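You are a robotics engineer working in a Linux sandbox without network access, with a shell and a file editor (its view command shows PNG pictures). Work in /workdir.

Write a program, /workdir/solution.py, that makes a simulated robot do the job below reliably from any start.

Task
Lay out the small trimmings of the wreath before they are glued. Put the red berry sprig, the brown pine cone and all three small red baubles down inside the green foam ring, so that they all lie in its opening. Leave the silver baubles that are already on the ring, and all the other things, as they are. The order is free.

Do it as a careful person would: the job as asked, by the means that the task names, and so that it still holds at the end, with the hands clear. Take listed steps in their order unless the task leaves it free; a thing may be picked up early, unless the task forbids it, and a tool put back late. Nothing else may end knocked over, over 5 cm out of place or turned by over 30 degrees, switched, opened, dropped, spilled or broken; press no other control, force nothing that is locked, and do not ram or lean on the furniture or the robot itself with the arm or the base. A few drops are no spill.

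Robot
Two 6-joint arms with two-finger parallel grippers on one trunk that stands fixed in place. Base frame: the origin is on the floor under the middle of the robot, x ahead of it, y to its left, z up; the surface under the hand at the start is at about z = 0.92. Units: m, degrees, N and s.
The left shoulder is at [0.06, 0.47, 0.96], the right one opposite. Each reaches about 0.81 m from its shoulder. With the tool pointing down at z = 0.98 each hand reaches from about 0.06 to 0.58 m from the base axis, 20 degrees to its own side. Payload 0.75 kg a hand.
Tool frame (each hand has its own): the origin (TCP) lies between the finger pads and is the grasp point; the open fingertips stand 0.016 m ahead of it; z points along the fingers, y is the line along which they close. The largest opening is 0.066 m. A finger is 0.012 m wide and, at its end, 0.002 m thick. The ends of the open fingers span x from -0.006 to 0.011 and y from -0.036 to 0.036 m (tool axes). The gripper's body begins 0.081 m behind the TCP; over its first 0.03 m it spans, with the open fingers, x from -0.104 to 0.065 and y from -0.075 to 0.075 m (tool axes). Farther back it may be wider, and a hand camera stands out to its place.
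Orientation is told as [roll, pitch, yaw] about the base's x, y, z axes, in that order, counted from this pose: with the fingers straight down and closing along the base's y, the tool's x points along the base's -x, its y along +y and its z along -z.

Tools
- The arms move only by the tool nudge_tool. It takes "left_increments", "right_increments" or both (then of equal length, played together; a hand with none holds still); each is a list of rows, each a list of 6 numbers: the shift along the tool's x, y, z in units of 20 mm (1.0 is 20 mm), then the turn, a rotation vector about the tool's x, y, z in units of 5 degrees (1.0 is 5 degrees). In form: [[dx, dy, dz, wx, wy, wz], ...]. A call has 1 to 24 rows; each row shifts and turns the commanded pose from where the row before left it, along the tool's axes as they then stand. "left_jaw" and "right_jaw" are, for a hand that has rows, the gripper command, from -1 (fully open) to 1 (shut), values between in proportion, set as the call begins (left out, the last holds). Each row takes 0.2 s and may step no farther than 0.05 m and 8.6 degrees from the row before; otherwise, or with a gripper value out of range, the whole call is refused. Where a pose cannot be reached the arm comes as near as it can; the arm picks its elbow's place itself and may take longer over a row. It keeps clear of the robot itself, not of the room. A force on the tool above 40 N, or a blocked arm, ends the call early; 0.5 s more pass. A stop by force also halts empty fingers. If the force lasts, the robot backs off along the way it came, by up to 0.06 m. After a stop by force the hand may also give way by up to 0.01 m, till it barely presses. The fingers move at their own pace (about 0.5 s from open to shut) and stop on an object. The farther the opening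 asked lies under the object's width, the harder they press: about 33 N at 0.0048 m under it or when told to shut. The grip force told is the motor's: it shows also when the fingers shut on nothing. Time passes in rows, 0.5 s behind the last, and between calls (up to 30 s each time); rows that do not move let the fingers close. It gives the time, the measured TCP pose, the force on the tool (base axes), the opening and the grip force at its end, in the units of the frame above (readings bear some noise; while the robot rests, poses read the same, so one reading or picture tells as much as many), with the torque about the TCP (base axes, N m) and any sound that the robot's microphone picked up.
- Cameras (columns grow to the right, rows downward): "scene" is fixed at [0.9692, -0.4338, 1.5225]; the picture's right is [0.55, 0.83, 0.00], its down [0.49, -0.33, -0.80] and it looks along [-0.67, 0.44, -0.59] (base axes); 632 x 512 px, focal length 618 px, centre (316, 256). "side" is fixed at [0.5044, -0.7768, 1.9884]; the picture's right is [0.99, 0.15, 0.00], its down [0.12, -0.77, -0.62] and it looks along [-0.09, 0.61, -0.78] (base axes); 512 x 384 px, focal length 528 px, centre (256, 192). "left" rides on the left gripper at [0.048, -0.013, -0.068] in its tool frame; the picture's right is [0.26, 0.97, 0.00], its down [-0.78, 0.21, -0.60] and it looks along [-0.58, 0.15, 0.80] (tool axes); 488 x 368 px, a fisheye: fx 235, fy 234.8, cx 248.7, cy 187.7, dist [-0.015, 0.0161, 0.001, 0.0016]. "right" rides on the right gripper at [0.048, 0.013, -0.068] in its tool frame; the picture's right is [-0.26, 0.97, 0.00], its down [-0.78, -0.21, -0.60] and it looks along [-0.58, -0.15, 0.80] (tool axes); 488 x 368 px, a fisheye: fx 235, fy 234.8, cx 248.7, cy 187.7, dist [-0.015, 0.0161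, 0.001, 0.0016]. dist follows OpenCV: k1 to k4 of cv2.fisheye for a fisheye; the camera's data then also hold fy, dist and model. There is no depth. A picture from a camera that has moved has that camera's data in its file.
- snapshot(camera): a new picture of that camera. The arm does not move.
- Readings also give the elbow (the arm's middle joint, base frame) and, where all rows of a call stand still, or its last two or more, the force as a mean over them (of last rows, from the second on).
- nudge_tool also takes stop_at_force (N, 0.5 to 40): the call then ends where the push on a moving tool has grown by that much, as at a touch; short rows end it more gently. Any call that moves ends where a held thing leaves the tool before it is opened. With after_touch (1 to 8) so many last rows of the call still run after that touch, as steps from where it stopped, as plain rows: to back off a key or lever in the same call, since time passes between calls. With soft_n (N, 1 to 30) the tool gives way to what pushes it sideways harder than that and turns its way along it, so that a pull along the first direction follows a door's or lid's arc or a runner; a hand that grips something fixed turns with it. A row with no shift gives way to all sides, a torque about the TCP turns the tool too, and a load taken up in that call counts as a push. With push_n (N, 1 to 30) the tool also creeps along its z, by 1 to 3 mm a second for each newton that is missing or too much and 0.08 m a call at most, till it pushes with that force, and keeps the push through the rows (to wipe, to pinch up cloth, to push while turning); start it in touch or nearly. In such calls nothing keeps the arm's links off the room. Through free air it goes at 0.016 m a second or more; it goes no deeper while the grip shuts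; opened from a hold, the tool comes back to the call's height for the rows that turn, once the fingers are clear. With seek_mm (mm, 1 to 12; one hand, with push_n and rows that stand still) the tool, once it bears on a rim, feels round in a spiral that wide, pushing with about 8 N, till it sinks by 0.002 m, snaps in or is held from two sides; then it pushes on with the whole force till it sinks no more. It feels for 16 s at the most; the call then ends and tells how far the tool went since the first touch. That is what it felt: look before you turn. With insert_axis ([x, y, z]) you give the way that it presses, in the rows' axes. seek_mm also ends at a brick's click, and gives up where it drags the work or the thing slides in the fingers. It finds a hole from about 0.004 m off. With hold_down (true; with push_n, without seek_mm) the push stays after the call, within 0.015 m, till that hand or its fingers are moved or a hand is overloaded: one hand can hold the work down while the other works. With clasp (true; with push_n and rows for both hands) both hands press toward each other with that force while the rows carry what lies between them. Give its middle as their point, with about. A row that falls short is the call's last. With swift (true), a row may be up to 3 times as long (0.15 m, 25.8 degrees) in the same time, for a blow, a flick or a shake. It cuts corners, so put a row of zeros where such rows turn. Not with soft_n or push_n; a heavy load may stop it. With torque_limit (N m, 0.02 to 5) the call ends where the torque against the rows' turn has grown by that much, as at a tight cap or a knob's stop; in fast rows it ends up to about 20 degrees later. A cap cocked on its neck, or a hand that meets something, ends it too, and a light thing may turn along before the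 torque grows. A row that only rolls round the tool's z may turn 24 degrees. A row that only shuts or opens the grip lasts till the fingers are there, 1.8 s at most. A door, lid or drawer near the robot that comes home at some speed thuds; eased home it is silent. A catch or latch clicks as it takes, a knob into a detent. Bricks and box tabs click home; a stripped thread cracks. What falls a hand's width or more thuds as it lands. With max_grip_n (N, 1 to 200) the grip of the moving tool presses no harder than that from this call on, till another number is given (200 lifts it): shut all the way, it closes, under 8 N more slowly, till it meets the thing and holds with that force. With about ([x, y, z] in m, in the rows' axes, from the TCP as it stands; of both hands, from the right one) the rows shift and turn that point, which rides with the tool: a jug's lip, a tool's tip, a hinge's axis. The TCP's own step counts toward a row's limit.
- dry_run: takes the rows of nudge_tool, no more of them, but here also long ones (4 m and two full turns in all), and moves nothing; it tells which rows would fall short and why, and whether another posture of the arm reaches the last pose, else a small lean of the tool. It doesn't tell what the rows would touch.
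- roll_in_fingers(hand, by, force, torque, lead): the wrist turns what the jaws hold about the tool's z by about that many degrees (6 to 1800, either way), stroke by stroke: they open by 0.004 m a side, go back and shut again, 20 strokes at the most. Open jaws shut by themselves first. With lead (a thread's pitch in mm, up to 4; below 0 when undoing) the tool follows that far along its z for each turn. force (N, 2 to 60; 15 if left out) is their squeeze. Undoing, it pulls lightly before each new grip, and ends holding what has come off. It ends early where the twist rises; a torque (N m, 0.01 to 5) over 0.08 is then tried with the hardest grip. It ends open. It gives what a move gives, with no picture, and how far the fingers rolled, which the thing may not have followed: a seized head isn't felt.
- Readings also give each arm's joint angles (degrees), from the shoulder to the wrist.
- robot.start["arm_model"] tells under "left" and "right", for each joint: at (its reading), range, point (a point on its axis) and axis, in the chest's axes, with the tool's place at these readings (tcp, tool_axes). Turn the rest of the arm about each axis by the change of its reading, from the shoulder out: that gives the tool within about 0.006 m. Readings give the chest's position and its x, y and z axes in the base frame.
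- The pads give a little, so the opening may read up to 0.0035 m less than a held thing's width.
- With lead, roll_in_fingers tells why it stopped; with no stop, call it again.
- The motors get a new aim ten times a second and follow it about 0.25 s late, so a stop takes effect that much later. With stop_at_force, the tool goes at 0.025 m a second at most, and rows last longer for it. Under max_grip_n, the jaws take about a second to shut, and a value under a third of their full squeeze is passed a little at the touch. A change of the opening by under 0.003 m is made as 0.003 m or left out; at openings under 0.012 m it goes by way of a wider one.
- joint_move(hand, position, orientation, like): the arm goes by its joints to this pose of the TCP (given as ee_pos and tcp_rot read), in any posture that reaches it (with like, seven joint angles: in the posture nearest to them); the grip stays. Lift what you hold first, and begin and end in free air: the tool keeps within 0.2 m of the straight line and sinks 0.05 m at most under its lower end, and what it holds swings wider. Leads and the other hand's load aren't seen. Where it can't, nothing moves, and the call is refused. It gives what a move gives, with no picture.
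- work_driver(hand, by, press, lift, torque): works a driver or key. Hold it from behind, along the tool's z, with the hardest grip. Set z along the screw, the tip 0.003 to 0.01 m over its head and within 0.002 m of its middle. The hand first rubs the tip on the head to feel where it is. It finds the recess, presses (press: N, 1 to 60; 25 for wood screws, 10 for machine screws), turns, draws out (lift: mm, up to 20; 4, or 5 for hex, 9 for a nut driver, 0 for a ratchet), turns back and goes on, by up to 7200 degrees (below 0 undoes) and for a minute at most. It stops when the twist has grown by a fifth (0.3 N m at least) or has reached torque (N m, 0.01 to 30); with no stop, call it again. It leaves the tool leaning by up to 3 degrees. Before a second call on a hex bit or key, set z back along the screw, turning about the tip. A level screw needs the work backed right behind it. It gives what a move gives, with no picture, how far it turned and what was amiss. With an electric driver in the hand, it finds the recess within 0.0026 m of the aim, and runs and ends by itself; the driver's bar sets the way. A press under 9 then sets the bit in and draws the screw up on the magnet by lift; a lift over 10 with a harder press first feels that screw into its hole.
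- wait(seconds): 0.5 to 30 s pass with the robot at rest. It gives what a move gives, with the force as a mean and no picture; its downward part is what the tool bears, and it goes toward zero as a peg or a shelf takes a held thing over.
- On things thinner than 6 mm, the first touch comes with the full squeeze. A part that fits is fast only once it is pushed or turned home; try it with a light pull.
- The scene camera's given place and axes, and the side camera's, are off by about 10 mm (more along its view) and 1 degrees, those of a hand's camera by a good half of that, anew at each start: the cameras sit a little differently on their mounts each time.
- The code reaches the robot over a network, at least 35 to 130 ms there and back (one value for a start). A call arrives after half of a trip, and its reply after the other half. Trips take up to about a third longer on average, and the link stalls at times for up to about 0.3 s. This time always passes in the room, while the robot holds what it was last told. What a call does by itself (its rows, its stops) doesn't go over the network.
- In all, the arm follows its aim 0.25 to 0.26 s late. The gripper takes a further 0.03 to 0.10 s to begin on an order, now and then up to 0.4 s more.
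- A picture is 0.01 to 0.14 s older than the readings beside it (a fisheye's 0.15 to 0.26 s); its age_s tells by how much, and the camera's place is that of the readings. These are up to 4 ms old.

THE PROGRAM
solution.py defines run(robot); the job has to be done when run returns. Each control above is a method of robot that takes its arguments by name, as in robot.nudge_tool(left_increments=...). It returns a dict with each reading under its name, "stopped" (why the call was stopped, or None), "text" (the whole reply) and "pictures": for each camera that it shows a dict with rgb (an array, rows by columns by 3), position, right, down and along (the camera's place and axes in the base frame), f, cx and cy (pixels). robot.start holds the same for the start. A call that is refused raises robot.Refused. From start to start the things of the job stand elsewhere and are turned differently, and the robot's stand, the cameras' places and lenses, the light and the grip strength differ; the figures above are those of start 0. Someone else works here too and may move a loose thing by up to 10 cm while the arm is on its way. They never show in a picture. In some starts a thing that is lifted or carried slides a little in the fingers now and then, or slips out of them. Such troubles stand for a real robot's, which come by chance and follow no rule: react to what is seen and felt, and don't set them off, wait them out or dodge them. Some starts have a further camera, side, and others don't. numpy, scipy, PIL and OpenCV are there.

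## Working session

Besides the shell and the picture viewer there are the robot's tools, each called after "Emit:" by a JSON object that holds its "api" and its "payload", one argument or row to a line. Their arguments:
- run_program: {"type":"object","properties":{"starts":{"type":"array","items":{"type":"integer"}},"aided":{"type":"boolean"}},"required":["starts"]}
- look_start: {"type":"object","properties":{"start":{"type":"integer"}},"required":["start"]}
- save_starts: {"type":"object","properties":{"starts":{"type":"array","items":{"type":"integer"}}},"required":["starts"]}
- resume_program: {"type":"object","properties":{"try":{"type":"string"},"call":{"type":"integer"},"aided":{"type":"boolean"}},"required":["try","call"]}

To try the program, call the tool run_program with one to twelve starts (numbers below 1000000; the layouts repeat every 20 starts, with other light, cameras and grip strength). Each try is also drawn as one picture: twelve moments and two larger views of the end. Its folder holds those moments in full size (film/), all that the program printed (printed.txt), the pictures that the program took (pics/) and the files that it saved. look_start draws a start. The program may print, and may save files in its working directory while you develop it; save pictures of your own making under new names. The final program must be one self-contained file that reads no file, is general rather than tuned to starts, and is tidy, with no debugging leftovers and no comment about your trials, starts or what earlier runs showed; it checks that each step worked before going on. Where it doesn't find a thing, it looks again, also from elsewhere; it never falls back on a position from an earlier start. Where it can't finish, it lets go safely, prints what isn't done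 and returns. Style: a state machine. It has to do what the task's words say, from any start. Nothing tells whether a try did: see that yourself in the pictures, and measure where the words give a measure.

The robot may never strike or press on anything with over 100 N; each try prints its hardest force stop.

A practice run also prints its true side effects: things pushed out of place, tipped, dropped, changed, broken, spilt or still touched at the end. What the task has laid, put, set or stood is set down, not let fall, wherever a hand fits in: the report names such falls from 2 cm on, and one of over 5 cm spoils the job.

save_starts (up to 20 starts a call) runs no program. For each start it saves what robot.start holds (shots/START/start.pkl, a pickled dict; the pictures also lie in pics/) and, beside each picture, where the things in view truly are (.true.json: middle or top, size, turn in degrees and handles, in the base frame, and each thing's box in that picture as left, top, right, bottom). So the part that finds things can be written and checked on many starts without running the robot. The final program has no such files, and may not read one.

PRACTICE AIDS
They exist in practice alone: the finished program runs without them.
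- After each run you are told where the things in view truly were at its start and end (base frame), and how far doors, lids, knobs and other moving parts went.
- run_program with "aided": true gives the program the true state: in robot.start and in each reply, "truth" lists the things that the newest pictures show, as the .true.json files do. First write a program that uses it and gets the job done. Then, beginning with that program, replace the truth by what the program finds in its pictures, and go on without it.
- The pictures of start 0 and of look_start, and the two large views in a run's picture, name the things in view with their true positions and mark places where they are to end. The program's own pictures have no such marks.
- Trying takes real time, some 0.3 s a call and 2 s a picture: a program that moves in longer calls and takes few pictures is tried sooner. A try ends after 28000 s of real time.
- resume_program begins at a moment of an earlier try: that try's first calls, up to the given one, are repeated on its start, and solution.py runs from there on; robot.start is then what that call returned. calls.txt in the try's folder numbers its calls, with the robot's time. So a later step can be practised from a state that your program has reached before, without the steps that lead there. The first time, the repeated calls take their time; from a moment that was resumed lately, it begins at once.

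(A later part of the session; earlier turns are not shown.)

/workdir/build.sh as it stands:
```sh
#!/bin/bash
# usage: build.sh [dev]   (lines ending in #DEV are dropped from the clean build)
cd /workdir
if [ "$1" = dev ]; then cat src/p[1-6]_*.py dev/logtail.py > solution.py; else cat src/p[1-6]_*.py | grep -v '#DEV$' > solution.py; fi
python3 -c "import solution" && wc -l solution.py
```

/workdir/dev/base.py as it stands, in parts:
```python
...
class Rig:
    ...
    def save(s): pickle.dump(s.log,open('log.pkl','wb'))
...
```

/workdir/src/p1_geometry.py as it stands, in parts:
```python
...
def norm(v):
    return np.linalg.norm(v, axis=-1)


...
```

Emit:
{"api": "run_program", "payload": {
  "starts": [740,24],
  "aided": true
}}

```text
start 740: the program ran to its end; ended at 1477 s after 543 calls; force stops 0; side effects: none; picture: runs/021_start740/film.png
truly, at the start (base frame, m): berry pick middle [0.444, 0.296, 0.932], turned 141.0 degrees; foam wreath ring middle [0.497, 0.008, 0.936], turned 90.0 degrees; wired pine cone middle [0.46, -0.301, 0.942], turned 130.0 degrees; small matt bauble middle [0.37, -0.21, 0.941], turned 90.0 degrees; small matt bauble middle [0.4, 0.21, 0.941], turned 90.0 degrees; small matt bauble middle [0.535, -0.285, 0.941], turned 8.0 degrees; large matt bauble middle [0.408, -0.071, 0.982], turned -6.0 degrees; large matt bauble middle [0.596, 0.128, 0.995], turned 51.0 degrees; large matt bauble middle [0.441, -0.451, 0.978], turned 90.0 degrees; hooked medium shiny bauble middle [0.644, -0.116, 0.958], turned -168.0 degrees; medium matt bauble middle [0.55, -0.451, 0.97], turned 74.0 degrees; hot glue stick middle [0.592, 0.232, 0.923], turned -85.0 degrees; hot glue stick middle [0.579, 0.274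, 0.923], turned -92.0 degrees; hot glue stick middle [0.616, 0.218, 0.923], turned -84.0 degrees; large shiny bauble middle [0.441, -0.56, 0.978], turned -155.0 degrees
truly, at the end (base frame, m): berry pick middle [0.483, 0.064, 0.932], turned 163.0 degrees; foam wreath ring middle [0.497, 0.008, 0.936], turned 90.0 degrees; wired pine cone middle [0.553, 0.003, 0.941], turned -169.0 degrees; small matt bauble middle [0.42, 0.033, 0.941], turned 90.0 degrees; small matt bauble middle [0.378, -0.028, 0.936], turned -112.0 degrees; small matt bauble middle [0.492, -0.089, 0.935], turned 116.0 degrees; large matt bauble middle [0.441, -0.451, 0.978], turned 90.0 degrees; large shiny bauble middle [0.441, -0.56, 0.978], turned -155.0 degrees; medium matt bauble middle [0.55, -0.451, 0.97], turned 74.0 degrees; divided bauble box middle [0.495, -0.56, 0.945], turned 90.0 degrees; large glitter bauble middle [0.441, -0.668, 0.978], turned -41.0 degrees; medium shiny gold bauble middle [0.55, -0.56, 0.97], turned -172.0 degrees; large matt bauble middle [0.408, -0.071, 0.982], turned -6.0 degrees
truly, parts that move: bauble hook turns from -118 (shut) to 118 (open) degrees: 118 at the start, 118 to 118 on the way, 118 at the end; bauble hook turns from -118 (shut) to 118 (open) degrees: 118 at the start, 118 to 118 on the way, 118 at the end; bauble hook turns from -118 (shut) to 118 (open) degrees: 118 at the start, 65.2 to 118 on the way, 118 at the end; bauble hook turns from -118 (shut) to 118 (open) degrees: 118 at the start, 118 to 118 on the way, 118 at the end
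Done: all five trimmings lie inside the ring.
A berry sprig left the fingers on the way.

start 24: the program ran to its end; ended at 538 s after 204 calls; force stops 0; side effects: none; picture: runs/021_start24/film.png
truly, at the start (base frame, m): berry pick middle [0.459, 0.271, 0.932], turned 180.0 degrees; foam wreath ring middle [0.447, -0.042, 0.936], turned 90.0 degrees; wired pine cone middle [0.473, -0.286, 0.942], turned 97.0 degrees; small matt bauble middle [0.32, -0.26, 0.941], turned 90.0 degrees; small matt bauble middle [0.352, 0.216, 0.941], turned -135.0 degrees; small matt bauble middle [0.5, -0.382, 0.941], turned 102.0 degrees; large matt bauble middle [0.358, -0.121, 0.982], turned -6.0 degrees; large matt bauble middle [0.546, 0.077, 0.995], turned 51.0 degrees; hot glue stick middle [0.542, 0.182, 0.923], turned -85.0 degrees; hot glue stick middle [0.529, 0.224, 0.923], turned -92.0 degrees; hooked medium shiny bauble middle [0.594, -0.166, 0.958], turned -168.0 degrees; hot glue stick middle [0.566, 0.168, 0.923], turned -84.0 degrees; large matt bauble middle [0.391, -0.501, 0.978], turned 90.0 degrees; medium matt bauble middle [0.5, -0.502, 0.97], turned 74.0 degrees
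truly, at the end (base frame, m): berry pick middle [0.418, 0.037, 0.932], turned 14.0 degrees; foam wreath ring middle [0.447, -0.042, 0.936], turned 90.0 degrees; wired pine cone middle [0.538, -0.079, 0.941], turned 27.0 degrees; small matt bauble middle [0.497, 0.002, 0.941], turned 119.0 degrees; small matt bauble middle [0.388, -0.035, 0.941], turned 165.0 degrees; small matt bauble middle [0.484, -0.131, 0.941], turned -78.0 degrees; large matt bauble middle [0.391, -0.501, 0.978], turned 90.0 degrees; large shiny bauble middle [0.391, -0.61, 0.978], turned -155.0 degrees; medium matt bauble middle [0.5, -0.502, 0.97], turned 74.0 degrees; large matt bauble middle [0.358, -0.121, 0.982], turned -6.0 degrees; divided bauble box middle [0.445, -0.61, 0.945], turned 90.0 degrees; medium shiny gold bauble middle [0.5, -0.61, 0.97], turned -172.0 degrees; large glitter bauble middle [0.391, -0.718, 0.978], turned -41.0 degrees; hot glue stick middle [0.529, 0.224, 0.923], turned -92.0 degrees
truly, parts that move: bauble hook turns from -118 (shut) to 118 (open) degrees: 118 at the start, 118 to 118 on the way, 118 at the end; bauble hook turns from -118 (shut) to 118 (open) degrees: 118 at the start, 118 to 118 on the way, 118 at the end; bauble hook turns from -118 (shut) to 118 (open) degrees: 118 at the start, 118 to 118 on the way, 118 at the end; bauble hook turns from -118 (shut) to 118 (open) degrees: 118 at the start, 118 to 118 on the way, 118 at the end
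Done: all five trimmings lie inside the ring.
```

```bash
cd /workdir && cp dev/clean_v1.py solution.py; grep -vE "try  |seen |path z|lift  |fold " runs/021_start740/debug.txt | cut -c1-190 | tr -s ' ' | awk '/^[0-9]+ [A-Z_]+$/ {printf "%s; ", $0; next} {print}' | head -120; echo ====; grep -A14 "berry sprig" runs/021_start24/debug.txt | grep -E "berry|shut"
```

```text
0 SURVEY;  [('r', 0.535, -0.288, 0), ('r', 0.371, -0.214, 0), ('r', 0.4, 0.206, 0), ('p', 0.469, -0.314, -48), ('b', 0.445, 0.287, 142)] [0.496 0.004] 4
55 CHOOSE;  right red bauble [ 0.371 -0.214] -> [0.45 0.084] grip [32. 0.] cost 0.49
55 APPROACH; 93 GRASP;  shut err -0.3 0.1 -0.8 lag 2 1 -4 lead -0.8 F 6 z 2 s 99 w 33.7 12N 
103 LIFT; 105 CARRY;  carry err 0.7 -0.1 2.8 lag -1 0 -3 lead 0.6 F 32 z -10 s 6 w 33.7 12N 
115 SET_DOWN; 124 RELEASE;  open err 1.1 -0.1 2.0 lag -2 1 -10 lead -0.3 F 16 z 4 s 7 w 47.4 0N 
 placed True [ 2. -1.] 0 5
138 CHOOSE;  left red bauble [0.4 0.206] -> [0.414 0.024] grip [19. 0.] cost 0.11
138 APPROACH; 153 GRASP;  shut err 0.1 -0.1 -0.9 lag -1 1 -7 lead -0.8 F 9 z 2 s 99 w 33.7 13N 
164 LIFT; 166 CARRY;  carry err 1.9 1.4 3.5 lag -1 -2 -4 lead -0.2 F 30 z -9 s 33 w 33.7 12N 
171 SET_DOWN; 178 RELEASE;  open err -0.5 0.0 -2.1 lag 1 0 0 lead -0.1 F 11 z 4 s 46 w 47.7 0N 
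 placed True [-13. -3.] 0 5
188 CHOOSE;  left berry sprig [0.44 0.289] -> [0.474 0.012] grip [ 19. 180.] cost 0.23
188 APPROACH; 197 GRASP;  shut err -0.4 0.4 1.8 lag -2 0 10 lead 1.5 F 14 z 1 s 84 w 0.0 16N 
210 RECOVER; 218 SURVEY;  [('r', 0.453, 0.084, 0), ('r', 0.535, -0.288, 0), ('p', 0.469, -0.314, -48), ('b', 0.445, 0.287, 142)] [0.495 0.005] 4
264 CHOOSE;  left red bauble [0.453 0.084] -> [0.426 0.036] grip [19. 0.] cost 0.08
264 APPROACH; 301 GRASP;  shut err 0.8 -1.5 -0.0 lag 1 -1 7 lead 0.7 F 8 z -1 s 94 w 33.7 12N 
316 LIFT; 318 CARRY;  carry err 0.6 2.0 5.7 lag 0 -4 -3 lead -1.0 F 24 z -7 s 63 w 33.7 12N 
320 SET_DOWN; 327 RELEASE;  open err -1.0 -0.4 -0.4 lag -1 0 -7 lead -0.6 F 5 z -2 s 75 w 47.7 0N 
 placed True [-13. -1.] 0 4
337 CHOOSE; 337 SURVEY;  [('r', 0.535, -0.288, 0), ('r', 0.42, 0.028, 0), ('p', 0.469, -0.314, -47), ('b', 0.445, 0.287, 141)] [0.495 0.004] 4
385 CHOOSE;  left berry sprig [0.445 0.287] -> [0.474 0.084] grip [19. 0.] cost 0.06
385 APPROACH; 419 GRASP;  shut err -0.1 -2.4 -2.0 lag -1 1 -5 lead -0.5 F 6 z 6 s 99 w 0.0 3N 
431 RECOVER; 438 SURVEY;  [('r', 0.535, -0.288, 0), ('r', 0.42, 0.028, 0), ('p', 0.469, -0.315, -48), ('b', 0.45, 0.289, 142)] [0.495 0.005] 4
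484 CHOOSE;  left berry sprig [0.45 0.289] -> [0.474 0.084] grip [ 11. 180.] cost 0.24
484 APPROACH; 521 GRASP;  shut err -0.5 0.5 0.6 lag 1 0 10 lead 1.2 F 18 z 0 s 99 w 0.0 12N 
534 RECOVER; 542 SURVEY;  [('r', 0.535, -0.288, 0), ('r', 0.418, 0.029, 0), ('p', 0.469, -0.314, -49), ('b', 0.453, 0.292, 137)] [0.495 0.004] 4
587 CHOOSE;  left berry sprig [0.453 0.292] -> [0.474 0.084] grip [19. 0.] cost 0.25
587 APPROACH; 624 GRASP;  shut err -1.6 -2.1 1.0 lag 1 2 -7 lead -0.9 F 7 z 5 s 99 w 11.1 10N 
639 LIFT;  STOP 640.5 stopped in row 3 (left hand): the held thing left the tool; the commanded pose is now the measured one
640 HITCH;  hitch err -22.5 211.0 31.2 lag 0 0 0 lead 0.0 F 4 z -1 s 99 w 0.0 17N stopped in row 3 (left hand): the held thing left the tool; 
640 RECOVER; 647 SURVEY;  [('r', 0.535, -0.288, 0), ('r', 0.418, 0.03, 0), ('p', 0.469, -0.314, -48), ('b', 0.454, 0.293, 136)] [0.496 0.004] 4
692 CHOOSE;  left berry sprig [0.454 0.293] -> [0.51 0.072] grip [32. 0.] cost 0.33
692 APPROACH; 730 GRASP;  shut err 1.4 -2.6 1.8 lag 1 0 -3 lead -0.3 F 13 z -3 s 99 w 0.0 13N 
743 RECOVER; 751 SURVEY;  [('r', 0.535, -0.288, 0), ('r', 0.419, 0.029, 0), ('p', 0.469, -0.314, -47), ('b', 0.462, 0.276, 150)] [0.495 0.004] 4
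796 CHOOSE;  left berry sprig [0.462 0.276] -> [0.474 0.084] grip [ 11. 180.] cost 0.30
796 APPROACH; 833 GRASP;  shut err -0.5 0.2 -0.1 lag -2 0 -3 lead -0.0 F 6 z 1 s 88 w 0.0 12N 
846 RECOVER; 852 SURVEY;  [('r', 0.535, -0.288, 0), ('r', 0.417, 0.029, 0), ('r', 0.803, 0.087, 0), ('p', 0.469, -0.314, -47), ('b', 0.466, 0.282, 142)] [0.495 0.004] 4
898 CHOOSE;  left berry sprig [0.466 0.282] -> [0.486 0.06 ] grip [11. 0.] cost 0.37
898 APPROACH; 934 GRASP;  shut err -0.3 1.4 -2.9 lag -2 -0 -3 lead -0.0 F 4 z 3 s 99 w 24.4 12N 
945 LIFT; 947 CARRY;  carry err 1.6 1.6 -0.9 lag -2 -2 -0 lead -0.2 F 33 z -9 s 21 w 24.4 12N 
952 SET_DOWN; 958 RELEASE;  open err 0.0 -1.7 -0.2 lag -2 1 11 lead 2.0 F 19 z -5 s 19 w 38.5 0N 
 placed False [0. 0.] 0 4
967 SURVEY;  [('r', 0.535, -0.288, 0), ('r', 0.419, 0.029, 0), ('p', 0.469, -0.314, -48), ('b', 0.489, 0.054, 163)] [0.494 0.005] 5
1015 CHOOSE;  right pine cone [ 0.469 -0.314] -> [ 0.57 -0.012] grip [ 38. -15.] cost 0.68
1015 APPROACH; 1049 GRASP;  shut err 0.5 0.4 -0.1 lag 3 -2 0 lead -0.2 F 8 z 2 s 99 w 42.9 13N 
1059 LIFT; 1061 CARRY;  carry err 0.4 -0.1 -1.5 lag 0 -0 1 lead 0.5 F 23 z -3 s 14 w 42.9 12N 
1068 SET_DOWN; 1074 RELEASE;  open err -0.4 -1.1 -5.2 lag -0 -1 23 lead 2.7 F 6 z -6 s 17 w 57.0 0N 
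 placed True [-8. 12.] -36 4
1087 CHOOSE; 1087 SURVEY;  [('r', 0.535, -0.288, 0), ('r', 0.419, 0.029, 0), ('p', 0.564, -0.0, 11), ('b', 0.487, 0.055, 162)] [0.494 0.005] 5
1136 CHOOSE;  right red bauble [ 0.535 -0.288] -> [ 0.534 -0.084] grip [26. 15.] cost 0.41
1136 APPROACH; 1166 GRASP;  shut err 1.5 0.8 0.4 lag 2 -2 -0 lead -0.0 F 15 z 0 s 99 w 33.7 12N 
1176 LIFT; 1177 CARRY;  carry err 0.9 -0.8 -0.3 lag -1 1 -1 lead 0.5 F 24 z -5 s 17 w 33.7 13N 
1183 SET_DOWN; 1186 RELEASE;  open err -0.6 1.8 1.0 lag -1 -2 -12 lead 0.0 F 21 z -4 s 18 w 47.7 0N 
 placed True [-40. -10.] 0 4
1202 CHOOSE; 1202 SURVEY;  [('r', 0.494, -0.094, 0), ('r', 0.419, 0.029, 0), ('p', 0.564, -0.0, 9), ('b', 0.486, 0.055, 162)] [0.494 0.005] 6
1251 CHOOSE; 1251 SURVEY;  [('r', 0.494, -0.094, 0), ('r', 0.419, 0.029, 0), ('p', 0.564, -0.0, 10), ('b', 0.487, 0.055, 163)] [0.494 0.005] 5
1319 CHOOSE; 1319 SURVEY;  [('r', 0.494, -0.094, 0), ('r', 0.419, 0.029, 0), ('p', 0.564, -0.0, 8), ('b', 0.487, 0.056, 160)] [0.495 0.005] 4
1385 CHOOSE; 1385 SURVEY;  [('r', 0.494, -0.094, 0), ('r', 0.419, 0.03, 0), ('r', 0.381, -0.034, 0), ('p', 0.564, 0.0, 10), ('b', 0.487, 0.055, 162)] [0.494 0.005] 6
1452 CHOOSE; ====
    left berry sprig [0.462 0.27 ] -> [ 0.414 -0.024] grip [19.  0.] cost 0.54
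      shut   err   1.6   1.0  -1.2 lag   0  -1  -4 lead -0.6 F  8 z  -1 s 99 w 0.0 5N 
    left berry sprig [0.471 0.27 ] -> [0.414 0.036] grip [ 11. 180.] cost 0.58
      shut   err  -1.2   0.1   1.3 lag  -1  -2  -4 lead -0.5 F  5 z   5 s 81 w 24.7 10N 
```

View /workdir/runs/021_start740/film.png

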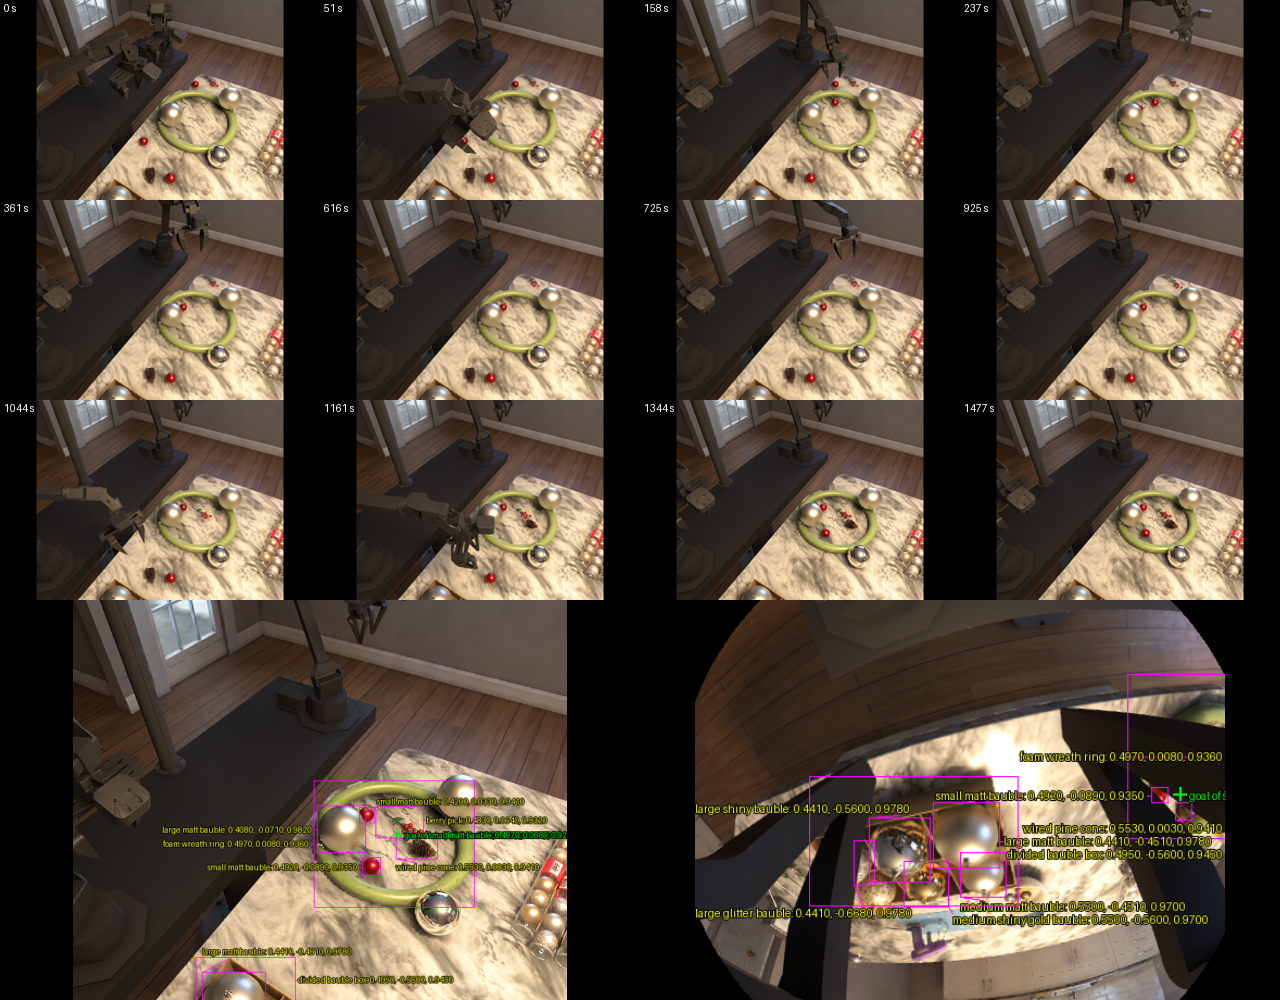

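```bash
cd /workdir && ./build.sh && cp solution.py dev/clean_v2.py && diff dev/clean_v1.py solution.py; python3 -m pyflakes solution.py 2>/dev/null; python3 -c "import ast;ast.parse(open('solution.py').read())"
```

```text
1677 solution.py
1434a1435
>     SPRIG_DEPTHS = (0.0, 0.003, 0.005)      # under the planned pose, by the number of empty grasps
1443c1444
<         self.surveys = self.idle_surveys = self.moves = self.hitches = 0
---
>         self.surveys = self.idle_surveys = self.moves = self.hitches = self.sprig_misses = 0
1570,1571c1571,1574
<         """Lower the open fingers round the thing and shut them."""
<         rig, move = self.rig, self.move
---
>         """Lower the open fingers round the thing and shut them.
> 
>         The sprig's leaves lie flat, so fingers that have shut on nothing go deeper the next time."""
>         rig, move, flat = self.rig, self.move, self.move.thing.kind is SPRIG
1572a1576,1577
>         if flat:
>             move.pick[2] -= self.SPRIG_DEPTHS[min(self.sprig_misses, len(self.SPRIG_DEPTHS) - 1)]
1578a1584
>             self.sprig_misses += flat
```

Emit:
{"api": "run_program", "payload": {
  "starts": [1202,1303,1404,1509,1610,1711,1812,1915,2016,2119]
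}}

```text
start 1202: the program ran to its end; ended at 407 s after 162 calls; force stops 0; side effects: none; picture: runs/022_start1202/film.png
truly, at the start (base frame, m): berry pick middle [0.426, 0.216, 0.932], turned 5.0 degrees; foam wreath ring middle [0.497, -0.042, 0.936], turned 90.0 degrees; wired pine cone middle [0.452, -0.321, 0.942], turned 121.0 degrees; small matt bauble middle [0.37, -0.26, 0.941], turned 90.0 degrees; small matt bauble middle [0.4, 0.16, 0.941], turned 90.0 degrees; small matt bauble middle [0.625, -0.283, 0.941], turned -156.0 degrees; large matt bauble middle [0.408, -0.121, 0.982], turned -6.0 degrees; large matt bauble middle [0.596, 0.077, 0.995], turned 51.0 degrees; hooked medium shiny bauble middle [0.644, -0.166, 0.958], turned -168.0 degrees; large matt bauble middle [0.441, -0.501, 0.978], turned 90.0 degrees; hot glue stick middle [0.592, 0.182, 0.923], turned -85.0 degrees; hot glue stick middle [0.579, 0.224, 0.923], turned -92.0 degrees; hot glue stick middle [0.616, 0.168, 0.923], turned -84.0 degrees; medium matt bauble middle [0.55, -0.502, 0.97], turned 74.0 degrees
truly, at the end (base frame, m): berry pick middle [0.454, -0.039, 0.932], turned -73.0 degrees; foam wreath ring middle [0.497, -0.042, 0.936], turned 90.0 degrees; wired pine cone middle [0.534, -0.103, 0.941], turned -152.0 degrees; small matt bauble middle [0.516, 0.046, 0.941], turned 90.0 degrees; small matt bauble middle [0.443, 0.048, 0.941], turned 120.0 degrees; small matt bauble middle [0.577, -0.039, 0.941], turned -111.0 degrees; large matt bauble middle [0.441, -0.501, 0.978], turned 90.0 degrees; large shiny bauble middle [0.441, -0.61, 0.978], turned -155.0 degrees; large matt bauble middle [0.408, -0.121, 0.982], turned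 -6.0 degrees; medium matt bauble middle [0.55, -0.502, 0.97], turned 74.0 degrees; divided bauble box middle [0.495, -0.61, 0.945], turned 90.0 degrees; large glitter bauble middle [0.441, -0.718, 0.978], turned -41.0 degrees
truly, parts that move: bauble hook turns from -118 (shut) to 118 (open) degrees: 118 at the start, 118 to 118 on the way, 118 at the end; bauble hook turns from -118 (shut) to 118 (open) degrees: 118 at the start, 118 to 118 on the way, 118 at the end; bauble hook turns from -118 (shut) to 118 (open) degrees: 118 at the start, 82.1 to 118 on the way, 118 at the end
Done: all five trimmings lie inside the ring.

start 1303: the program ran to its end; ended at 504 s after 212 calls; force stops 0; side effects: none; picture: runs/022_start1303/film.png
truly, at the start (base frame, m): berry pick middle [0.385, 0.243, 0.932], turned 152.0 degrees; foam wreath ring middle [0.447, -0.042, 0.936], turned 90.0 degrees; wired pine cone middle [0.393, -0.304, 0.942], turned -10.0 degrees; small matt bauble middle [0.32, -0.26, 0.941], turned 90.0 degrees; small matt bauble middle [0.35, 0.16, 0.941], turned 90.0 degrees; small matt bauble middle [0.606, -0.333, 0.941], turned 118.0 degrees; large matt bauble middle [0.358, -0.121, 0.982], turned -6.0 degrees; large matt bauble middle [0.546, 0.077, 0.995], turned 51.0 degrees; hooked medium shiny bauble middle [0.594, -0.166, 0.958], turned -168.0 degrees; hot glue stick middle [0.542, 0.182, 0.923], turned -85.0 degrees; hot glue stick middle [0.529, 0.224, 0.923], turned -92.0 degrees; large matt bauble middle [0.391, -0.501, 0.978], turned 90.0 degrees; hot glue stick middle [0.566, 0.168, 0.923], turned -84.0 degrees; medium matt bauble middle [0.5, -0.502, 0.97], turned 74.0 degrees
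truly, at the end (base frame, m): berry pick middle [0.369, -0.005, 0.932], turned 61.0 degrees; foam wreath ring middle [0.435, -0.023, 0.936], turned 93.0 degrees; wired pine cone middle [0.492, -0.033, 0.941], turned 139.0 degrees; small matt bauble middle [0.487, -0.132, 0.941], turned -89.0 degrees; small matt bauble middle [0.438, 0.016, 0.941], turned 120.0 degrees; small matt bauble middle [0.475, 0.05, 0.941], turned 133.0 degrees; large matt bauble middle [0.391, -0.501, 0.978], turned 90.0 degrees; large shiny bauble middle [0.391, -0.61, 0.978], turned -155.0 degrees; medium matt bauble middle [0.5, -0.502, 0.97], turned 74.0 degrees; large matt bauble middle [0.35, -0.106, 0.982], turned -3.0 degrees; divided bauble box middle [0.445, -0.61, 0.945], turned 90.0 degrees; medium shiny gold bauble middle [0.5, -0.61, 0.97], turned -172.0 degrees; large glitter bauble middle [0.391, -0.718, 0.978], turned -41.0 degrees; hot glue stick middle [0.529, 0.224, 0.923], turned -92.0 degrees
truly, parts that move: bauble hook turns from -118 (shut) to 118 (open) degrees: 118 at the start, 118 to 118 on the way, 118 at the end; bauble hook turns from -118 (shut) to 118 (open) degrees: 118 at the start, 118 to 118 on the way, 118 at the end; bauble hook turns from -118 (shut) to 118 (open) degrees: 118 at the start, 42.5 to 118 on the way, 118 at the end; bauble hook turns from -118 (shut) to 118 (open) degrees: 82.1 at the start, 82.1 to 82.1 on the way, 82.1 at the end; bauble hook turns from -118 (shut) to 118 (open) degrees: 65.2 at the start, 65.2 to 65.2 on the way, 65.2 at the end
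Done: all five trimmings lie inside the ring.

start 1404: the program ran to its end; ended at 409 s after 161 calls; force stops 0; side effects: none; picture: runs/022_start1404/film.png
truly, at the start (base frame, m): berry pick middle [0.459, 0.271, 0.932], turned 180.0 degrees; foam wreath ring middle [0.447, -0.042, 0.936], turned 90.0 degrees; wired pine cone middle [0.473, -0.286, 0.942], turned 97.0 degrees; small matt bauble middle [0.32, -0.26, 0.941], turned 90.0 degrees; small matt bauble middle [0.352, 0.216, 0.941], turned -135.0 degrees; small matt bauble middle [0.5, -0.382, 0.941], turned 102.0 degrees; large matt bauble middle [0.358, -0.121, 0.982], turned -6.0 degrees; large matt bauble middle [0.546, 0.077, 0.995], turned 51.0 degrees; bauble hook middle [0.403, -0.501, 1.025], turned to 118.0 degrees (shut -118.0, open 118.0); hot glue stick middle [0.542, 0.182, 0.923], turned -85.0 degrees; hot glue stick middle [0.529, 0.224, 0.923], turned -92.0 degrees; large matt bauble middle [0.391, -0.501, 0.978], turned 90.0 degrees; hooked medium shiny bauble middle [0.594, -0.166, 0.958], turned -168.0 degrees; hot glue stick middle [0.566, 0.168, 0.923], turned -84.0 degrees; medium matt bauble middle [0.5, -0.502, 0.97], turned 74.0 degrees
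truly, at the end (base frame, m): berry pick middle [0.375, 0.01, 0.932], turned -119.0 degrees; foam wreath ring middle [0.447, -0.042, 0.936], turned 90.0 degrees; wired pine cone middle [0.499, -0.052, 0.943], turned -150.0 degrees; small matt bauble middle [0.45, 0.032, 0.941], turned 90.0 degrees; small matt bauble middle [0.426, -0.039, 0.941], turned 180.0 degrees; small matt bauble middle [0.496, -0.126, 0.941], turned -93.0 degrees; bauble hook middle [0.403, -0.501, 1.025], turned to 118.0 degrees (shut -118.0, open 118.0); large matt bauble middle [0.391, -0.501, 0.978], turned 90.0 degrees; large shiny bauble middle [0.391, -0.61, 0.978], turned -155.0 degrees; medium matt bauble middle [0.5, -0.502, 0.97], turned 74.0 degrees; large matt bauble middle [0.358, -0.121, 0.982], turned -6.0 degrees; divided bauble box middle [0.445, -0.61, 0.945], turned 90.0 degrees; medium shiny gold bauble middle [0.5, -0.61, 0.97], turned -172.0 degrees; large glitter bauble middle [0.391, -0.718, 0.978], turned -41.0 degrees; hot glue stick middle [0.529, 0.224, 0.923], turned -92.0 degrees
truly, parts that move: bauble hook turns from -118 (shut) to 118 (open) degrees: 118 at the start, 118 to 118 on the way, 118 at the end; bauble hook turns from -118 (shut) to 118 (open) degrees: 118 at the start, 118 to 118 on the way, 118 at the end; bauble hook turns from -118 (shut) to 118 (open) degrees: 118 at the start, 118 to 118 on the way, 118 at the end; bauble hook turns from -118 (shut) to 118 (open) degrees: 118 at the start, 118 to 118 on the way, 118 at the end
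Done: all five trimmings lie inside the ring.

start 1509: the program ran to its end; ended at 384 s after 158 calls; force stops 0; side effects: none; picture: runs/022_start1509/film.png
truly, at the start (base frame, m): berry pick middle [0.421, 0.223, 0.932], turned 95.0 degrees; foam wreath ring middle [0.447, -0.042, 0.936], turned 90.0 degrees; wired pine cone middle [0.37, -0.334, 0.942], turned -152.0 degrees; small matt bauble middle [0.32, -0.26, 0.941], turned 90.0 degrees; small matt bauble middle [0.349, 0.21, 0.941], turned -105.0 degrees; small matt bauble middle [0.519, -0.39, 0.941], turned 118.0 degrees; large matt bauble middle [0.358, -0.121, 0.982], turned -6.0 degrees; large matt bauble middle [0.546, 0.077, 0.995], turned 51.0 degrees; hooked medium shiny bauble middle [0.594, -0.166, 0.958], turned -168.0 degrees; hot glue stick middle [0.542, 0.182, 0.923], turned -85.0 degrees; large matt bauble middle [0.391, -0.501, 0.978], turned 90.0 degrees; hot glue stick middle [0.529, 0.224, 0.923], turned -92.0 degrees; hot glue stick middle [0.566, 0.168, 0.923], turned -84.0 degrees; medium matt bauble middle [0.5, -0.502, 0.97], turned 74.0 degrees
truly, at the end (base frame, m): berry pick middle [0.368, -0.007, 0.932], turned 61.0 degrees; foam wreath ring middle [0.447, -0.042, 0.936], turned 90.0 degrees; wired pine cone middle [0.511, -0.076, 0.942], turned -150.0 degrees; small matt bauble middle [0.487, -0.13, 0.941], turned 180.0 degrees; small matt bauble middle [0.434, 0.026, 0.941], turned -90.0 degrees; small matt bauble middle [0.494, 0.001, 0.941], turned 163.0 degrees; large matt bauble middle [0.391, -0.501, 0.978], turned 90.0 degrees; large shiny bauble middle [0.391, -0.61, 0.978], turned -155.0 degrees; medium matt bauble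 middle [0.5, -0.502, 0.97], turned 74.0 degrees; large matt bauble middle [0.358, -0.121, 0.982], turned -6.0 degrees; divided bauble box middle [0.445, -0.61, 0.945], turned 90.0 degrees; medium shiny gold bauble middle [0.5, -0.61, 0.97], turned -172.0 degrees; large glitter bauble middle [0.391, -0.718, 0.978], turned -41.0 degrees; hot glue stick middle [0.529, 0.224, 0.923], turned -92.0 degrees
truly, parts that move: bauble hook turns from -118 (shut) to 118 (open) degrees: 118 at the start, 118 to 118 on the way, 118 at the end; bauble hook turns from -118 (shut) to 118 (open) degrees: 118 at the start, 118 to 118 on the way, 118 at the end; bauble hook turns from -118 (shut) to 118 (open) degrees: 118 at the start, 82.1 to 118 on the way, 118 at the end
Done: all five trimmings lie inside the ring.

start 1610: the program ran to its end; ended at 425 s after 168 calls; force stops 0; side effects: none; picture: runs/022_start1610/film.png
truly, at the start (base frame, m): berry pick middle [0.441, 0.276, 0.932], turned 90.0 degrees; foam wreath ring middle [0.497, 0.008, 0.936], turned 90.0 degrees; wired pine cone middle [0.479, -0.282, 0.942], turned 164.0 degrees; small matt bauble middle [0.37, -0.21, 0.941], turned 90.0 degrees; small matt bauble middle [0.4, 0.21, 0.941], turned 90.0 degrees; small matt bauble middle [0.572, -0.217, 0.941], turned -176.0 degrees; large matt bauble middle [0.408, -0.071, 0.982], turned -6.0 degrees; large matt bauble middle [0.596, 0.127, 0.995], turned 51.0 degrees; large matt bauble middle [0.441, -0.451, 0.978], turned 90.0 degrees; hot glue stick middle [0.592, 0.232, 0.923], turned -85.0 degrees; hot glue stick middle [0.579, 0.274, 0.923], turned -92.0 degrees; hot glue stick middle [0.616, 0.218, 0.923], turned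 -84.0 degrees; hooked medium shiny bauble middle [0.644, -0.116, 0.958], turned -168.0 degrees
truly, at the end (base frame, m): berry pick middle [0.482, -0.005, 0.932], turned -90.0 degrees; foam wreath ring middle [0.497, 0.008, 0.936], turned 90.0 degrees; wired pine cone middle [0.561, 0.003, 0.942], turned -123.0 degrees; small matt bauble middle [0.46, 0.097, 0.941], turned 89.0 degrees; small matt bauble middle [0.41, 0.024, 0.941], turned -15.0 degrees; small matt bauble middle [0.53, -0.081, 0.941], turned -101.0 degrees; large matt bauble middle [0.441, -0.451, 0.978], turned 90.0 degrees; large shiny bauble middle [0.441, -0.56, 0.978], turned -155.0 degrees; medium matt bauble middle [0.55, -0.452, 0.97], turned 74.0 degrees; divided bauble box middle [0.495, -0.56, 0.945], turned 90.0 degrees; large glitter bauble middle [0.441, -0.668, 0.978], turned -41.0 degrees; medium shiny gold bauble middle [0.55, -0.56, 0.97], turned -172.0 degrees; large matt bauble middle [0.408, -0.071, 0.982], turned -6.0 degrees
truly, parts that move: bauble hook turns from -118 (shut) to 118 (open) degrees: 118 at the start, 118 to 118 on the way, 118 at the end; bauble hook turns from -118 (shut) to 118 (open) degrees: 118 at the start, 118 to 118 on the way, 118 at the end; bauble hook turns from -118 (shut) to 118 (open) degrees: 118 at the start, 82.1 to 118 on the way, 118 at the end
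Done: all five trimmings lie inside the ring.

start 1711: the program ran to its end; ended at 417 s after 163 calls; force stops 0; side effects: none; picture: runs/022_start1711/film.png
truly, at the start (base frame, m): berry pick middle [0.368, 0.238, 0.932], turned -167.0 degrees; foam wreath ring middle [0.447, -0.042, 0.936], turned 90.0 degrees; wired pine cone middle [0.536, -0.282, 0.942], turned -169.0 degrees; small matt bauble middle [0.32, -0.26, 0.941], turned 90.0 degrees; small matt bauble middle [0.35, 0.16, 0.941], turned 90.0 degrees; small matt bauble middle [0.623, -0.29, 0.941], turned -109.0 degrees; large matt bauble middle [0.358, -0.121, 0.982], turned -6.0 degrees; large matt bauble middle [0.546, 0.077, 0.995], turned 51.0 degrees; hooked medium shiny bauble middle [0.594, -0.166, 0.958], turned -168.0 degrees; hot glue stick middle [0.542, 0.182, 0.923], turned -85.0 degrees; large matt bauble middle [0.391, -0.501, 0.978], turned 90.0 degrees; hot glue stick middle [0.529, 0.224, 0.923], turned -92.0 degrees; hot glue stick middle [0.566, 0.168, 0.923], turned -84.0 degrees; medium matt bauble middle [0.5, -0.502, 0.97], turned 74.0 degrees
truly, at the end (base frame, m): berry pick middle [0.428, 0.036, 0.932], turned 2.0 degrees; foam wreath ring middle [0.447, -0.042, 0.936], turned 90.0 degrees; wired pine cone middle [0.472, -0.033, 0.94], turned -127.0 degrees; small matt bauble middle [0.529, -0.06, 0.941], turned 75.0 degrees; small matt bauble middle [0.373, -0.023, 0.941], turned 60.0 degrees; small matt bauble middle [0.493, -0.109, 0.941], turned -34.0 degrees; large matt bauble middle [0.391, -0.501, 0.978], turned 90.0 degrees; large shiny bauble middle [0.391, -0.61, 0.978], turned -155.0 degrees; medium matt bauble middle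 [0.5, -0.502, 0.97], turned 74.0 degrees; large matt bauble middle [0.358, -0.121, 0.982], turned -6.0 degrees; divided bauble box middle [0.445, -0.61, 0.945], turned 90.0 degrees; medium shiny gold bauble middle [0.5, -0.61, 0.97], turned -172.0 degrees; large glitter bauble middle [0.391, -0.718, 0.978], turned -41.0 degrees; hot glue stick middle [0.529, 0.224, 0.923], turned -92.0 degrees
truly, parts that move: bauble hook turns from -118 (shut) to 118 (open) degrees: 118 at the start, 118 to 118 on the way, 118 at the end; bauble hook turns from -118 (shut) to 118 (open) degrees: 118 at the start, 118 to 118 on the way, 118 at the end; bauble hook turns from -118 (shut) to 118 (open) degrees: 118 at the start, 65.2 to 118 on the way, 118 at the end
Done: all five trimmings lie inside the ring.

start 1812: the program ran to its end; ended at 417 s after 167 calls; force stops 0; side effects: none; picture: runs/022_start1812/film.png
truly, at the start (base frame, m): berry pick middle [0.447, 0.299, 0.932], turned -150.0 degrees; foam wreath ring middle [0.497, 0.008, 0.936], turned 90.0 degrees; wired pine cone middle [0.531, -0.248, 0.942], turned -134.0 degrees; small matt bauble middle [0.37, -0.21, 0.941], turned 90.0 degrees; small matt bauble middle [0.4, 0.21, 0.941], turned 90.0 degrees; small matt bauble middle [0.507, -0.346, 0.941], turned -153.0 degrees; large matt bauble middle [0.408, -0.071, 0.982], turned -6.0 degrees; large matt bauble middle [0.596, 0.127, 0.995], turned 51.0 degrees; large matt bauble middle [0.441, -0.451, 0.978], turned 90.0 degrees; hot glue stick middle [0.592, 0.232, 0.923], turned -85.0 degrees; hot glue stick middle [0.579, 0.274, 0.923], turned -92.0 degrees; hooked medium shiny bauble middle [0.644, -0.116, 0.958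], turned -168.0 degrees; hot glue stick middle [0.616, 0.218, 0.923], turned -84.0 degrees
truly, at the end (base frame, m): berry pick middle [0.474, 0.02, 0.932], turned 104.0 degrees; foam wreath ring middle [0.497, 0.008, 0.936], turned 90.0 degrees; wired pine cone middle [0.58, -0.019, 0.942], turned -106.0 degrees; small matt bauble middle [0.483, -0.095, 0.935], turned -177.0 degrees; small matt bauble middle [0.413, 0.063, 0.941], turned 90.0 degrees; small matt bauble middle [0.499, 0.088, 0.941], turned -79.0 degrees; large matt bauble middle [0.441, -0.451, 0.978], turned 90.0 degrees; large shiny bauble middle [0.441, -0.56, 0.978], turned -155.0 degrees; medium matt bauble middle [0.55, -0.452, 0.97], turned 74.0 degrees; divided bauble box middle [0.495, -0.56, 0.945], turned 90.0 degrees; large glitter bauble middle [0.441, -0.668, 0.978], turned -41.0 degrees; medium shiny gold bauble middle [0.55, -0.56, 0.97], turned -172.0 degrees; large matt bauble middle [0.408, -0.071, 0.982], turned -6.0 degrees
truly, parts that move: bauble hook turns from -118 (shut) to 118 (open) degrees: 118 at the start, 118 to 118 on the way, 118 at the end; bauble hook turns from -118 (shut) to 118 (open) degrees: 118 at the start, 118 to 118 on the way, 118 at the end; bauble hook turns from -118 (shut) to 118 (open) degrees: 118 at the start, 82.1 to 118 on the way, 118 at the end
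Done: all five trimmings lie inside the ring.

start 1915: the program ran to its end; ended at 396 s after 160 calls; force stops 0; side effects: none; picture: runs/022_start1915/film.png
truly, at the start (base frame, m): berry pick middle [0.394, 0.227, 0.932], turned -178.0 degrees; foam wreath ring middle [0.447, -0.042, 0.936], turned 90.0 degrees; wired pine cone middle [0.403, -0.324, 0.942], turned 131.0 degrees; small matt bauble middle [0.32, -0.26, 0.941], turned 90.0 degrees; small matt bauble middle [0.35, 0.16, 0.941], turned 90.0 degrees; small matt bauble middle [0.482, -0.36, 0.941], turned 36.0 degrees; large matt bauble middle [0.358, -0.121, 0.982], turned -6.0 degrees; large matt bauble middle [0.391, -0.501, 0.978], turned 90.0 degrees; hooked medium shiny bauble middle [0.594, -0.166, 0.958], turned -168.0 degrees; medium matt bauble middle [0.5, -0.502, 0.97], turned 74.0 degrees; hot glue stick middle [0.529, 0.224, 0.923], turned -92.0 degrees; large matt bauble middle [0.546, 0.077, 0.995], turned 51.0 degrees; large shiny bauble middle [0.391, -0.61, 0.978], turned -155.0 degrees; hot glue stick middle [0.542, 0.182, 0.923], turned -85.0 degrees
truly, at the end (base frame, m): berry pick middle [0.414, 0.035, 0.932], turned 15.0 degrees; foam wreath ring middle [0.447, -0.042, 0.936], turned 90.0 degrees; wired pine cone middle [0.47, -0.013, 0.942], turned -94.0 degrees; small matt bauble middle [0.521, -0.072, 0.941], turned 105.0 degrees; small matt bauble middle [0.386, -0.038, 0.941], turned 30.0 degrees; small matt bauble middle [0.485, -0.133, 0.941], turned -24.0 degrees; large matt bauble middle [0.391, -0.501, 0.978], turned 90.0 degrees; large shiny bauble middle [0.391, -0.61, 0.978], turned -155.0 degrees; medium matt bauble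 middle [0.5, -0.502, 0.97], turned 74.0 degrees; large matt bauble middle [0.358, -0.121, 0.982], turned -6.0 degrees; divided bauble box middle [0.445, -0.61, 0.945], turned 90.0 degrees; medium shiny gold bauble middle [0.5, -0.61, 0.97], turned -172.0 degrees; large glitter bauble middle [0.391, -0.718, 0.978], turned -41.0 degrees; hot glue stick middle [0.529, 0.224, 0.923], turned -92.0 degrees
truly, parts that move: bauble hook turns from -118 (shut) to 118 (open) degrees: 118 at the start, 118 to 118 on the way, 118 at the end; bauble hook turns from -118 (shut) to 118 (open) degrees: 118 at the start, 118 to 118 on the way, 118 at the end; bauble hook turns from -118 (shut) to 118 (open) degrees: 118 at the start, 118 to 118 on the way, 118 at the end; bauble hook turns from -118 (shut) to 118 (open) degrees: 118 at the start, 118 to 118 on the way, 118 at the end
Done: all five trimmings lie inside the ring.

start 2016: the program ran to its end; ended at 385 s after 162 calls; force stops 0; side effects: none; picture: runs/022_start2016/film.png
truly, at the start (base frame, m): berry pick middle [0.391, 0.226, 0.932], turned 90.0 degrees; foam wreath ring middle [0.447, -0.042, 0.936], turned 90.0 degrees; wired pine cone middle [0.445, -0.287, 0.942], turned -20.0 degrees; small matt bauble middle [0.32, -0.26, 0.941], turned 90.0 degrees; small matt bauble middle [0.444, 0.244, 0.941], turned -175.0 degrees; small matt bauble middle [0.414, -0.358, 0.941], turned -13.0 degrees; large matt bauble middle [0.358, -0.121, 0.982], turned -6.0 degrees; large matt bauble middle [0.391, -0.501, 0.978], turned 90.0 degrees; hooked medium shiny bauble middle [0.594, -0.166, 0.958], turned -168.0 degrees; medium matt bauble middle [0.5, -0.502, 0.97], turned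 74.0 degrees; hot glue stick middle [0.529, 0.224, 0.923], turned -92.0 degrees; large matt bauble middle [0.546, 0.077, 0.995], turned 51.0 degrees; large shiny bauble middle [0.391, -0.61, 0.978], turned -155.0 degrees; hot glue stick middle [0.542, 0.182, 0.923], turned -85.0 degrees
truly, at the end (base frame, m): berry pick middle [0.368, -0.006, 0.932], turned 60.0 degrees; foam wreath ring middle [0.447, -0.042, 0.936], turned 90.0 degrees; wired pine cone middle [0.5, 0.006, 0.94], turned 32.0 degrees; small matt bauble middle [0.508, -0.073, 0.941], turned 105.0 degrees; small matt bauble middle [0.436, 0.038, 0.941], turned 140.0 degrees; small matt bauble middle [0.483, -0.119, 0.941], turned 76.0 degrees; large matt bauble middle [0.391, -0.501, 0.978], turned 90.0 degrees; large shiny bauble middle [0.391, -0.61, 0.978], turned -155.0 degrees; medium matt bauble middle [0.5, -0.502, 0.97], turned 74.0 degrees; large matt bauble middle [0.358, -0.121, 0.982], turned -6.0 degrees; divided bauble box middle [0.445, -0.61, 0.945], turned 90.0 degrees; medium shiny gold bauble middle [0.5, -0.61, 0.97], turned -172.0 degrees; large glitter bauble middle [0.391, -0.718, 0.978], turned -41.0 degrees; hot glue stick middle [0.529, 0.224, 0.923], turned -92.0 degrees
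truly, parts that move: bauble hook turns from -118 (shut) to 118 (open) degrees: 118 at the start, 118 to 118 on the way, 118 at the end; bauble hook turns from -118 (shut) to 118 (open) degrees: 118 at the start, 118 to 118 on the way, 118 at the end; bauble hook turns from -118 (shut) to 118 (open) degrees: 118 at the start, 118 to 118 on the way, 118 at the end; bauble hook turns from -118 (shut) to 118 (open) degrees: 118 at the start, 118 to 118 on the way, 118 at the end
Done: all five trimmings lie inside the ring.

start 2119: the program ran to its end; ended at 414 s after 168 calls; force stops 0; side effects: none; picture: runs/022_start2119/film.png
truly, at the start (base frame, m): berry pick middle [0.374, 0.231, 0.932], turned 14.0 degrees; foam wreath ring middle [0.447, -0.042, 0.936], turned 90.0 degrees; wired pine cone middle [0.374, -0.354, 0.942], turned 122.0 degrees; small matt bauble middle [0.32, -0.26, 0.941], turned 90.0 degrees; small matt bauble middle [0.35, 0.16, 0.941], turned 90.0 degrees; small matt bauble middle [0.492, -0.327, 0.941], turned 36.0 degrees; large matt bauble middle [0.358, -0.121, 0.982], turned -6.0 degrees; bauble hook middle [0.403, -0.501, 1.025], turned to 118.0 degrees (shut -118.0, open 118.0); hooked medium shiny bauble middle [0.594, -0.166, 0.958], turned -168.0 degrees; large matt bauble middle [0.391, -0.501, 0.978], turned 90.0 degrees; large matt bauble middle [0.546, 0.077, 0.995], turned 51.0 degrees; medium matt bauble middle [0.5, -0.502, 0.97], turned 74.0 degrees; hot glue stick middle [0.529, 0.224, 0.923], turned -92.0 degrees; hot glue stick middle [0.542, 0.182, 0.923], turned -85.0 degrees
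truly, at the end (base frame, m): berry pick middle [0.408, -0.022, 0.932], turned 105.0 degrees; foam wreath ring middle [0.447, -0.042, 0.936], turned 90.0 degrees; wired pine cone middle [0.511, -0.084, 0.94], turned -138.0 degrees; small matt bauble middle [0.485, -0.154, 0.938], turned -169.0 degrees; small matt bauble middle [0.448, 0.032, 0.941], turned -134.0 degrees; small matt bauble middle [0.49, 0.009, 0.941], turned 51.0 degrees; bauble hook middle [0.403, -0.501, 1.025], turned to 118.0 degrees (shut -118.0, open 118.0); large matt bauble middle [0.391, -0.501, 0.978], turned 90.0 degrees; large shiny bauble middle [0.391, -0.61, 0.978], turned -155.0 degrees; medium matt bauble middle [0.5, -0.502, 0.97], turned 74.0 degrees; large matt bauble middle [0.358, -0.121, 0.982], turned -6.0 degrees; divided bauble box middle [0.445, -0.61, 0.945], turned 90.0 degrees; medium shiny gold bauble middle [0.5, -0.61, 0.97], turned -172.0 degrees; large glitter bauble middle [0.391, -0.718, 0.978], turned -41.0 degrees; hot glue stick middle [0.529, 0.224, 0.923], turned -92.0 degrees
truly, parts that move: bauble hook turns from -118 (shut) to 118 (open) degrees: 118 at the start, 118 to 118 on the way, 118 at the end; bauble hook turns from -118 (shut) to 118 (open) degrees: 118 at the start, 118 to 118 on the way, 118 at the end; bauble hook turns from -118 (shut) to 118 (open) degrees: 118 at the start, 118 to 118 on the way, 118 at the end; bauble hook turns from -118 (shut) to 118 (open) degrees: 118 at the start, 118 to 118 on the way, 118 at the end
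Done: all five trimmings lie inside the ring.
```

```bash
cd /workdir && python3 - <<'E'
import numpy as np
E={
1202:((.497,-.042),(.454,-.039,-73),(.534,-.103,-152),[(.516,.046),(.443,.048),(.577,-.039)]),
1303:((.435,-.023),(.369,-.005,61),(.492,-.033,139),[(.487,-.132),(.438,.016),(.475,.05)]),
1404:((.447,-.042),(.375,.01,-119),(.499,-.052,-150),[(.45,.032),(.426,-.039),(.496,-.126)]),
1509:((.447,-.042),(.368,-.007,61),(.511,-.076,-150),[(.487,-.13),(.434,.026),(.494,.001)]),
1610:((.497,.008),(.482,-.005,-90),(.561,.003,-123),[(.46,.097),(.41,.024),(.53,-.081)]),
1711:((.447,-.042),(.428,.036,2),(.472,-.033,-127),[(.529,-.06),(.373,-.023),(.493,-.109)]),
1812:((.497,.008),(.474,.02,104),(.58,-.019,-106),[(.483,-.095),(.413,.063),(.499,.088)]),
1915:((.447,-.042),(.414,.035,15),(.47,-.013,-94),[(.521,-.072),(.386,-.038),(.485,-.133)]),
2016:((.447,-.042),(.368,-.006,60),(.5,.006,32),[(.508,-.073),(.436,.038),(.483,-.119)]),
2119:((.447,-.042),(.408,-.022,105),(.511,-.084,-138),[(.485,-.154),(.448,.032),(.49,.009)])}
for s,(c,sp,co,bs) in E.items():
    c=np.array(c); f=lambda t,h:max(np.linalg.norm(np.array(t[:2])+k*h*np.array([np.cos(np.radians(t[2])),np.sin(np.radians(t[2]))])-c) for k in(-1,1))
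    print(s,'sprig %.3f cone %.3f baubles %.3f'%(f(sp,.065),f(co,.04),max(np.linalg.norm(np.array(b)-c) for b in bs)+.0175))
from PIL import Image
import glob
m=Image.new('RGB',(5*330,2*280))
for i,s in enumerate(E):
    f=sorted(glob.glob(f'runs/022_start{s}/pics/*_scene.png'))[-1]
    im=Image.open(f); m.paste(im.crop((200,150,530,430)),((i%5)*330,(i//5)*280))
m.save('dev/a.png')
E
ls runs/022_start1303/pics | grep png | tr '\n' ' '
```

```text
1202 sprig 0.090 cone 0.084 baubles 0.122
1303 sprig 0.105 cone 0.094 baubles 0.138
1404 sprig 0.116 cone 0.087 baubles 0.115
1509 sprig 0.113 cone 0.100 baubles 0.114
1610 sprig 0.079 cone 0.090 baubles 0.114
1711 sprig 0.113 cone 0.064 baubles 0.101
1812 sprig 0.084 cone 0.097 baubles 0.121
1915 sprig 0.113 cone 0.074 baubles 0.116
2016 sprig 0.113 cone 0.111 baubles 0.102
2119 sprig 0.100 cone 0.095 baubles 0.136
000_left.png 000_right.png 000_scene.png 000_side.png 007_scene.png 008_side.png 010_left.png 013_left.png 017_left.png 019_left.png 023_right.png 026_right.png 030_right.png 032_right.png 035_scene.png 036_right.png 038_right.png 050_scene.png 063_right.png 067_scene.png 068_left.png 070_left.png 079_scene.png 091_left.png 093_scene.png 094_left.png 096_left.png 105_scene.png 115_left.png 119_scene.png 120_right.png 122_right.png 130_scene.png 140_right.png 143_scene.png 144_right.png 146_right.png 154_scene.png 165_right.png 167_scene.png 168_right.png 170_right.png 177_scene.png 189_right.png 191_scene.png 192_right.png 194_right.png 197_scene.png 198_right.png 200_right.png 207_scene.png 218_right.png 220_scene.png 221_side.png 223_left.png 225_left.png 228_left.png 230_left.png 234_right.png 236_right.png 239_right.png 241_right.png 
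```

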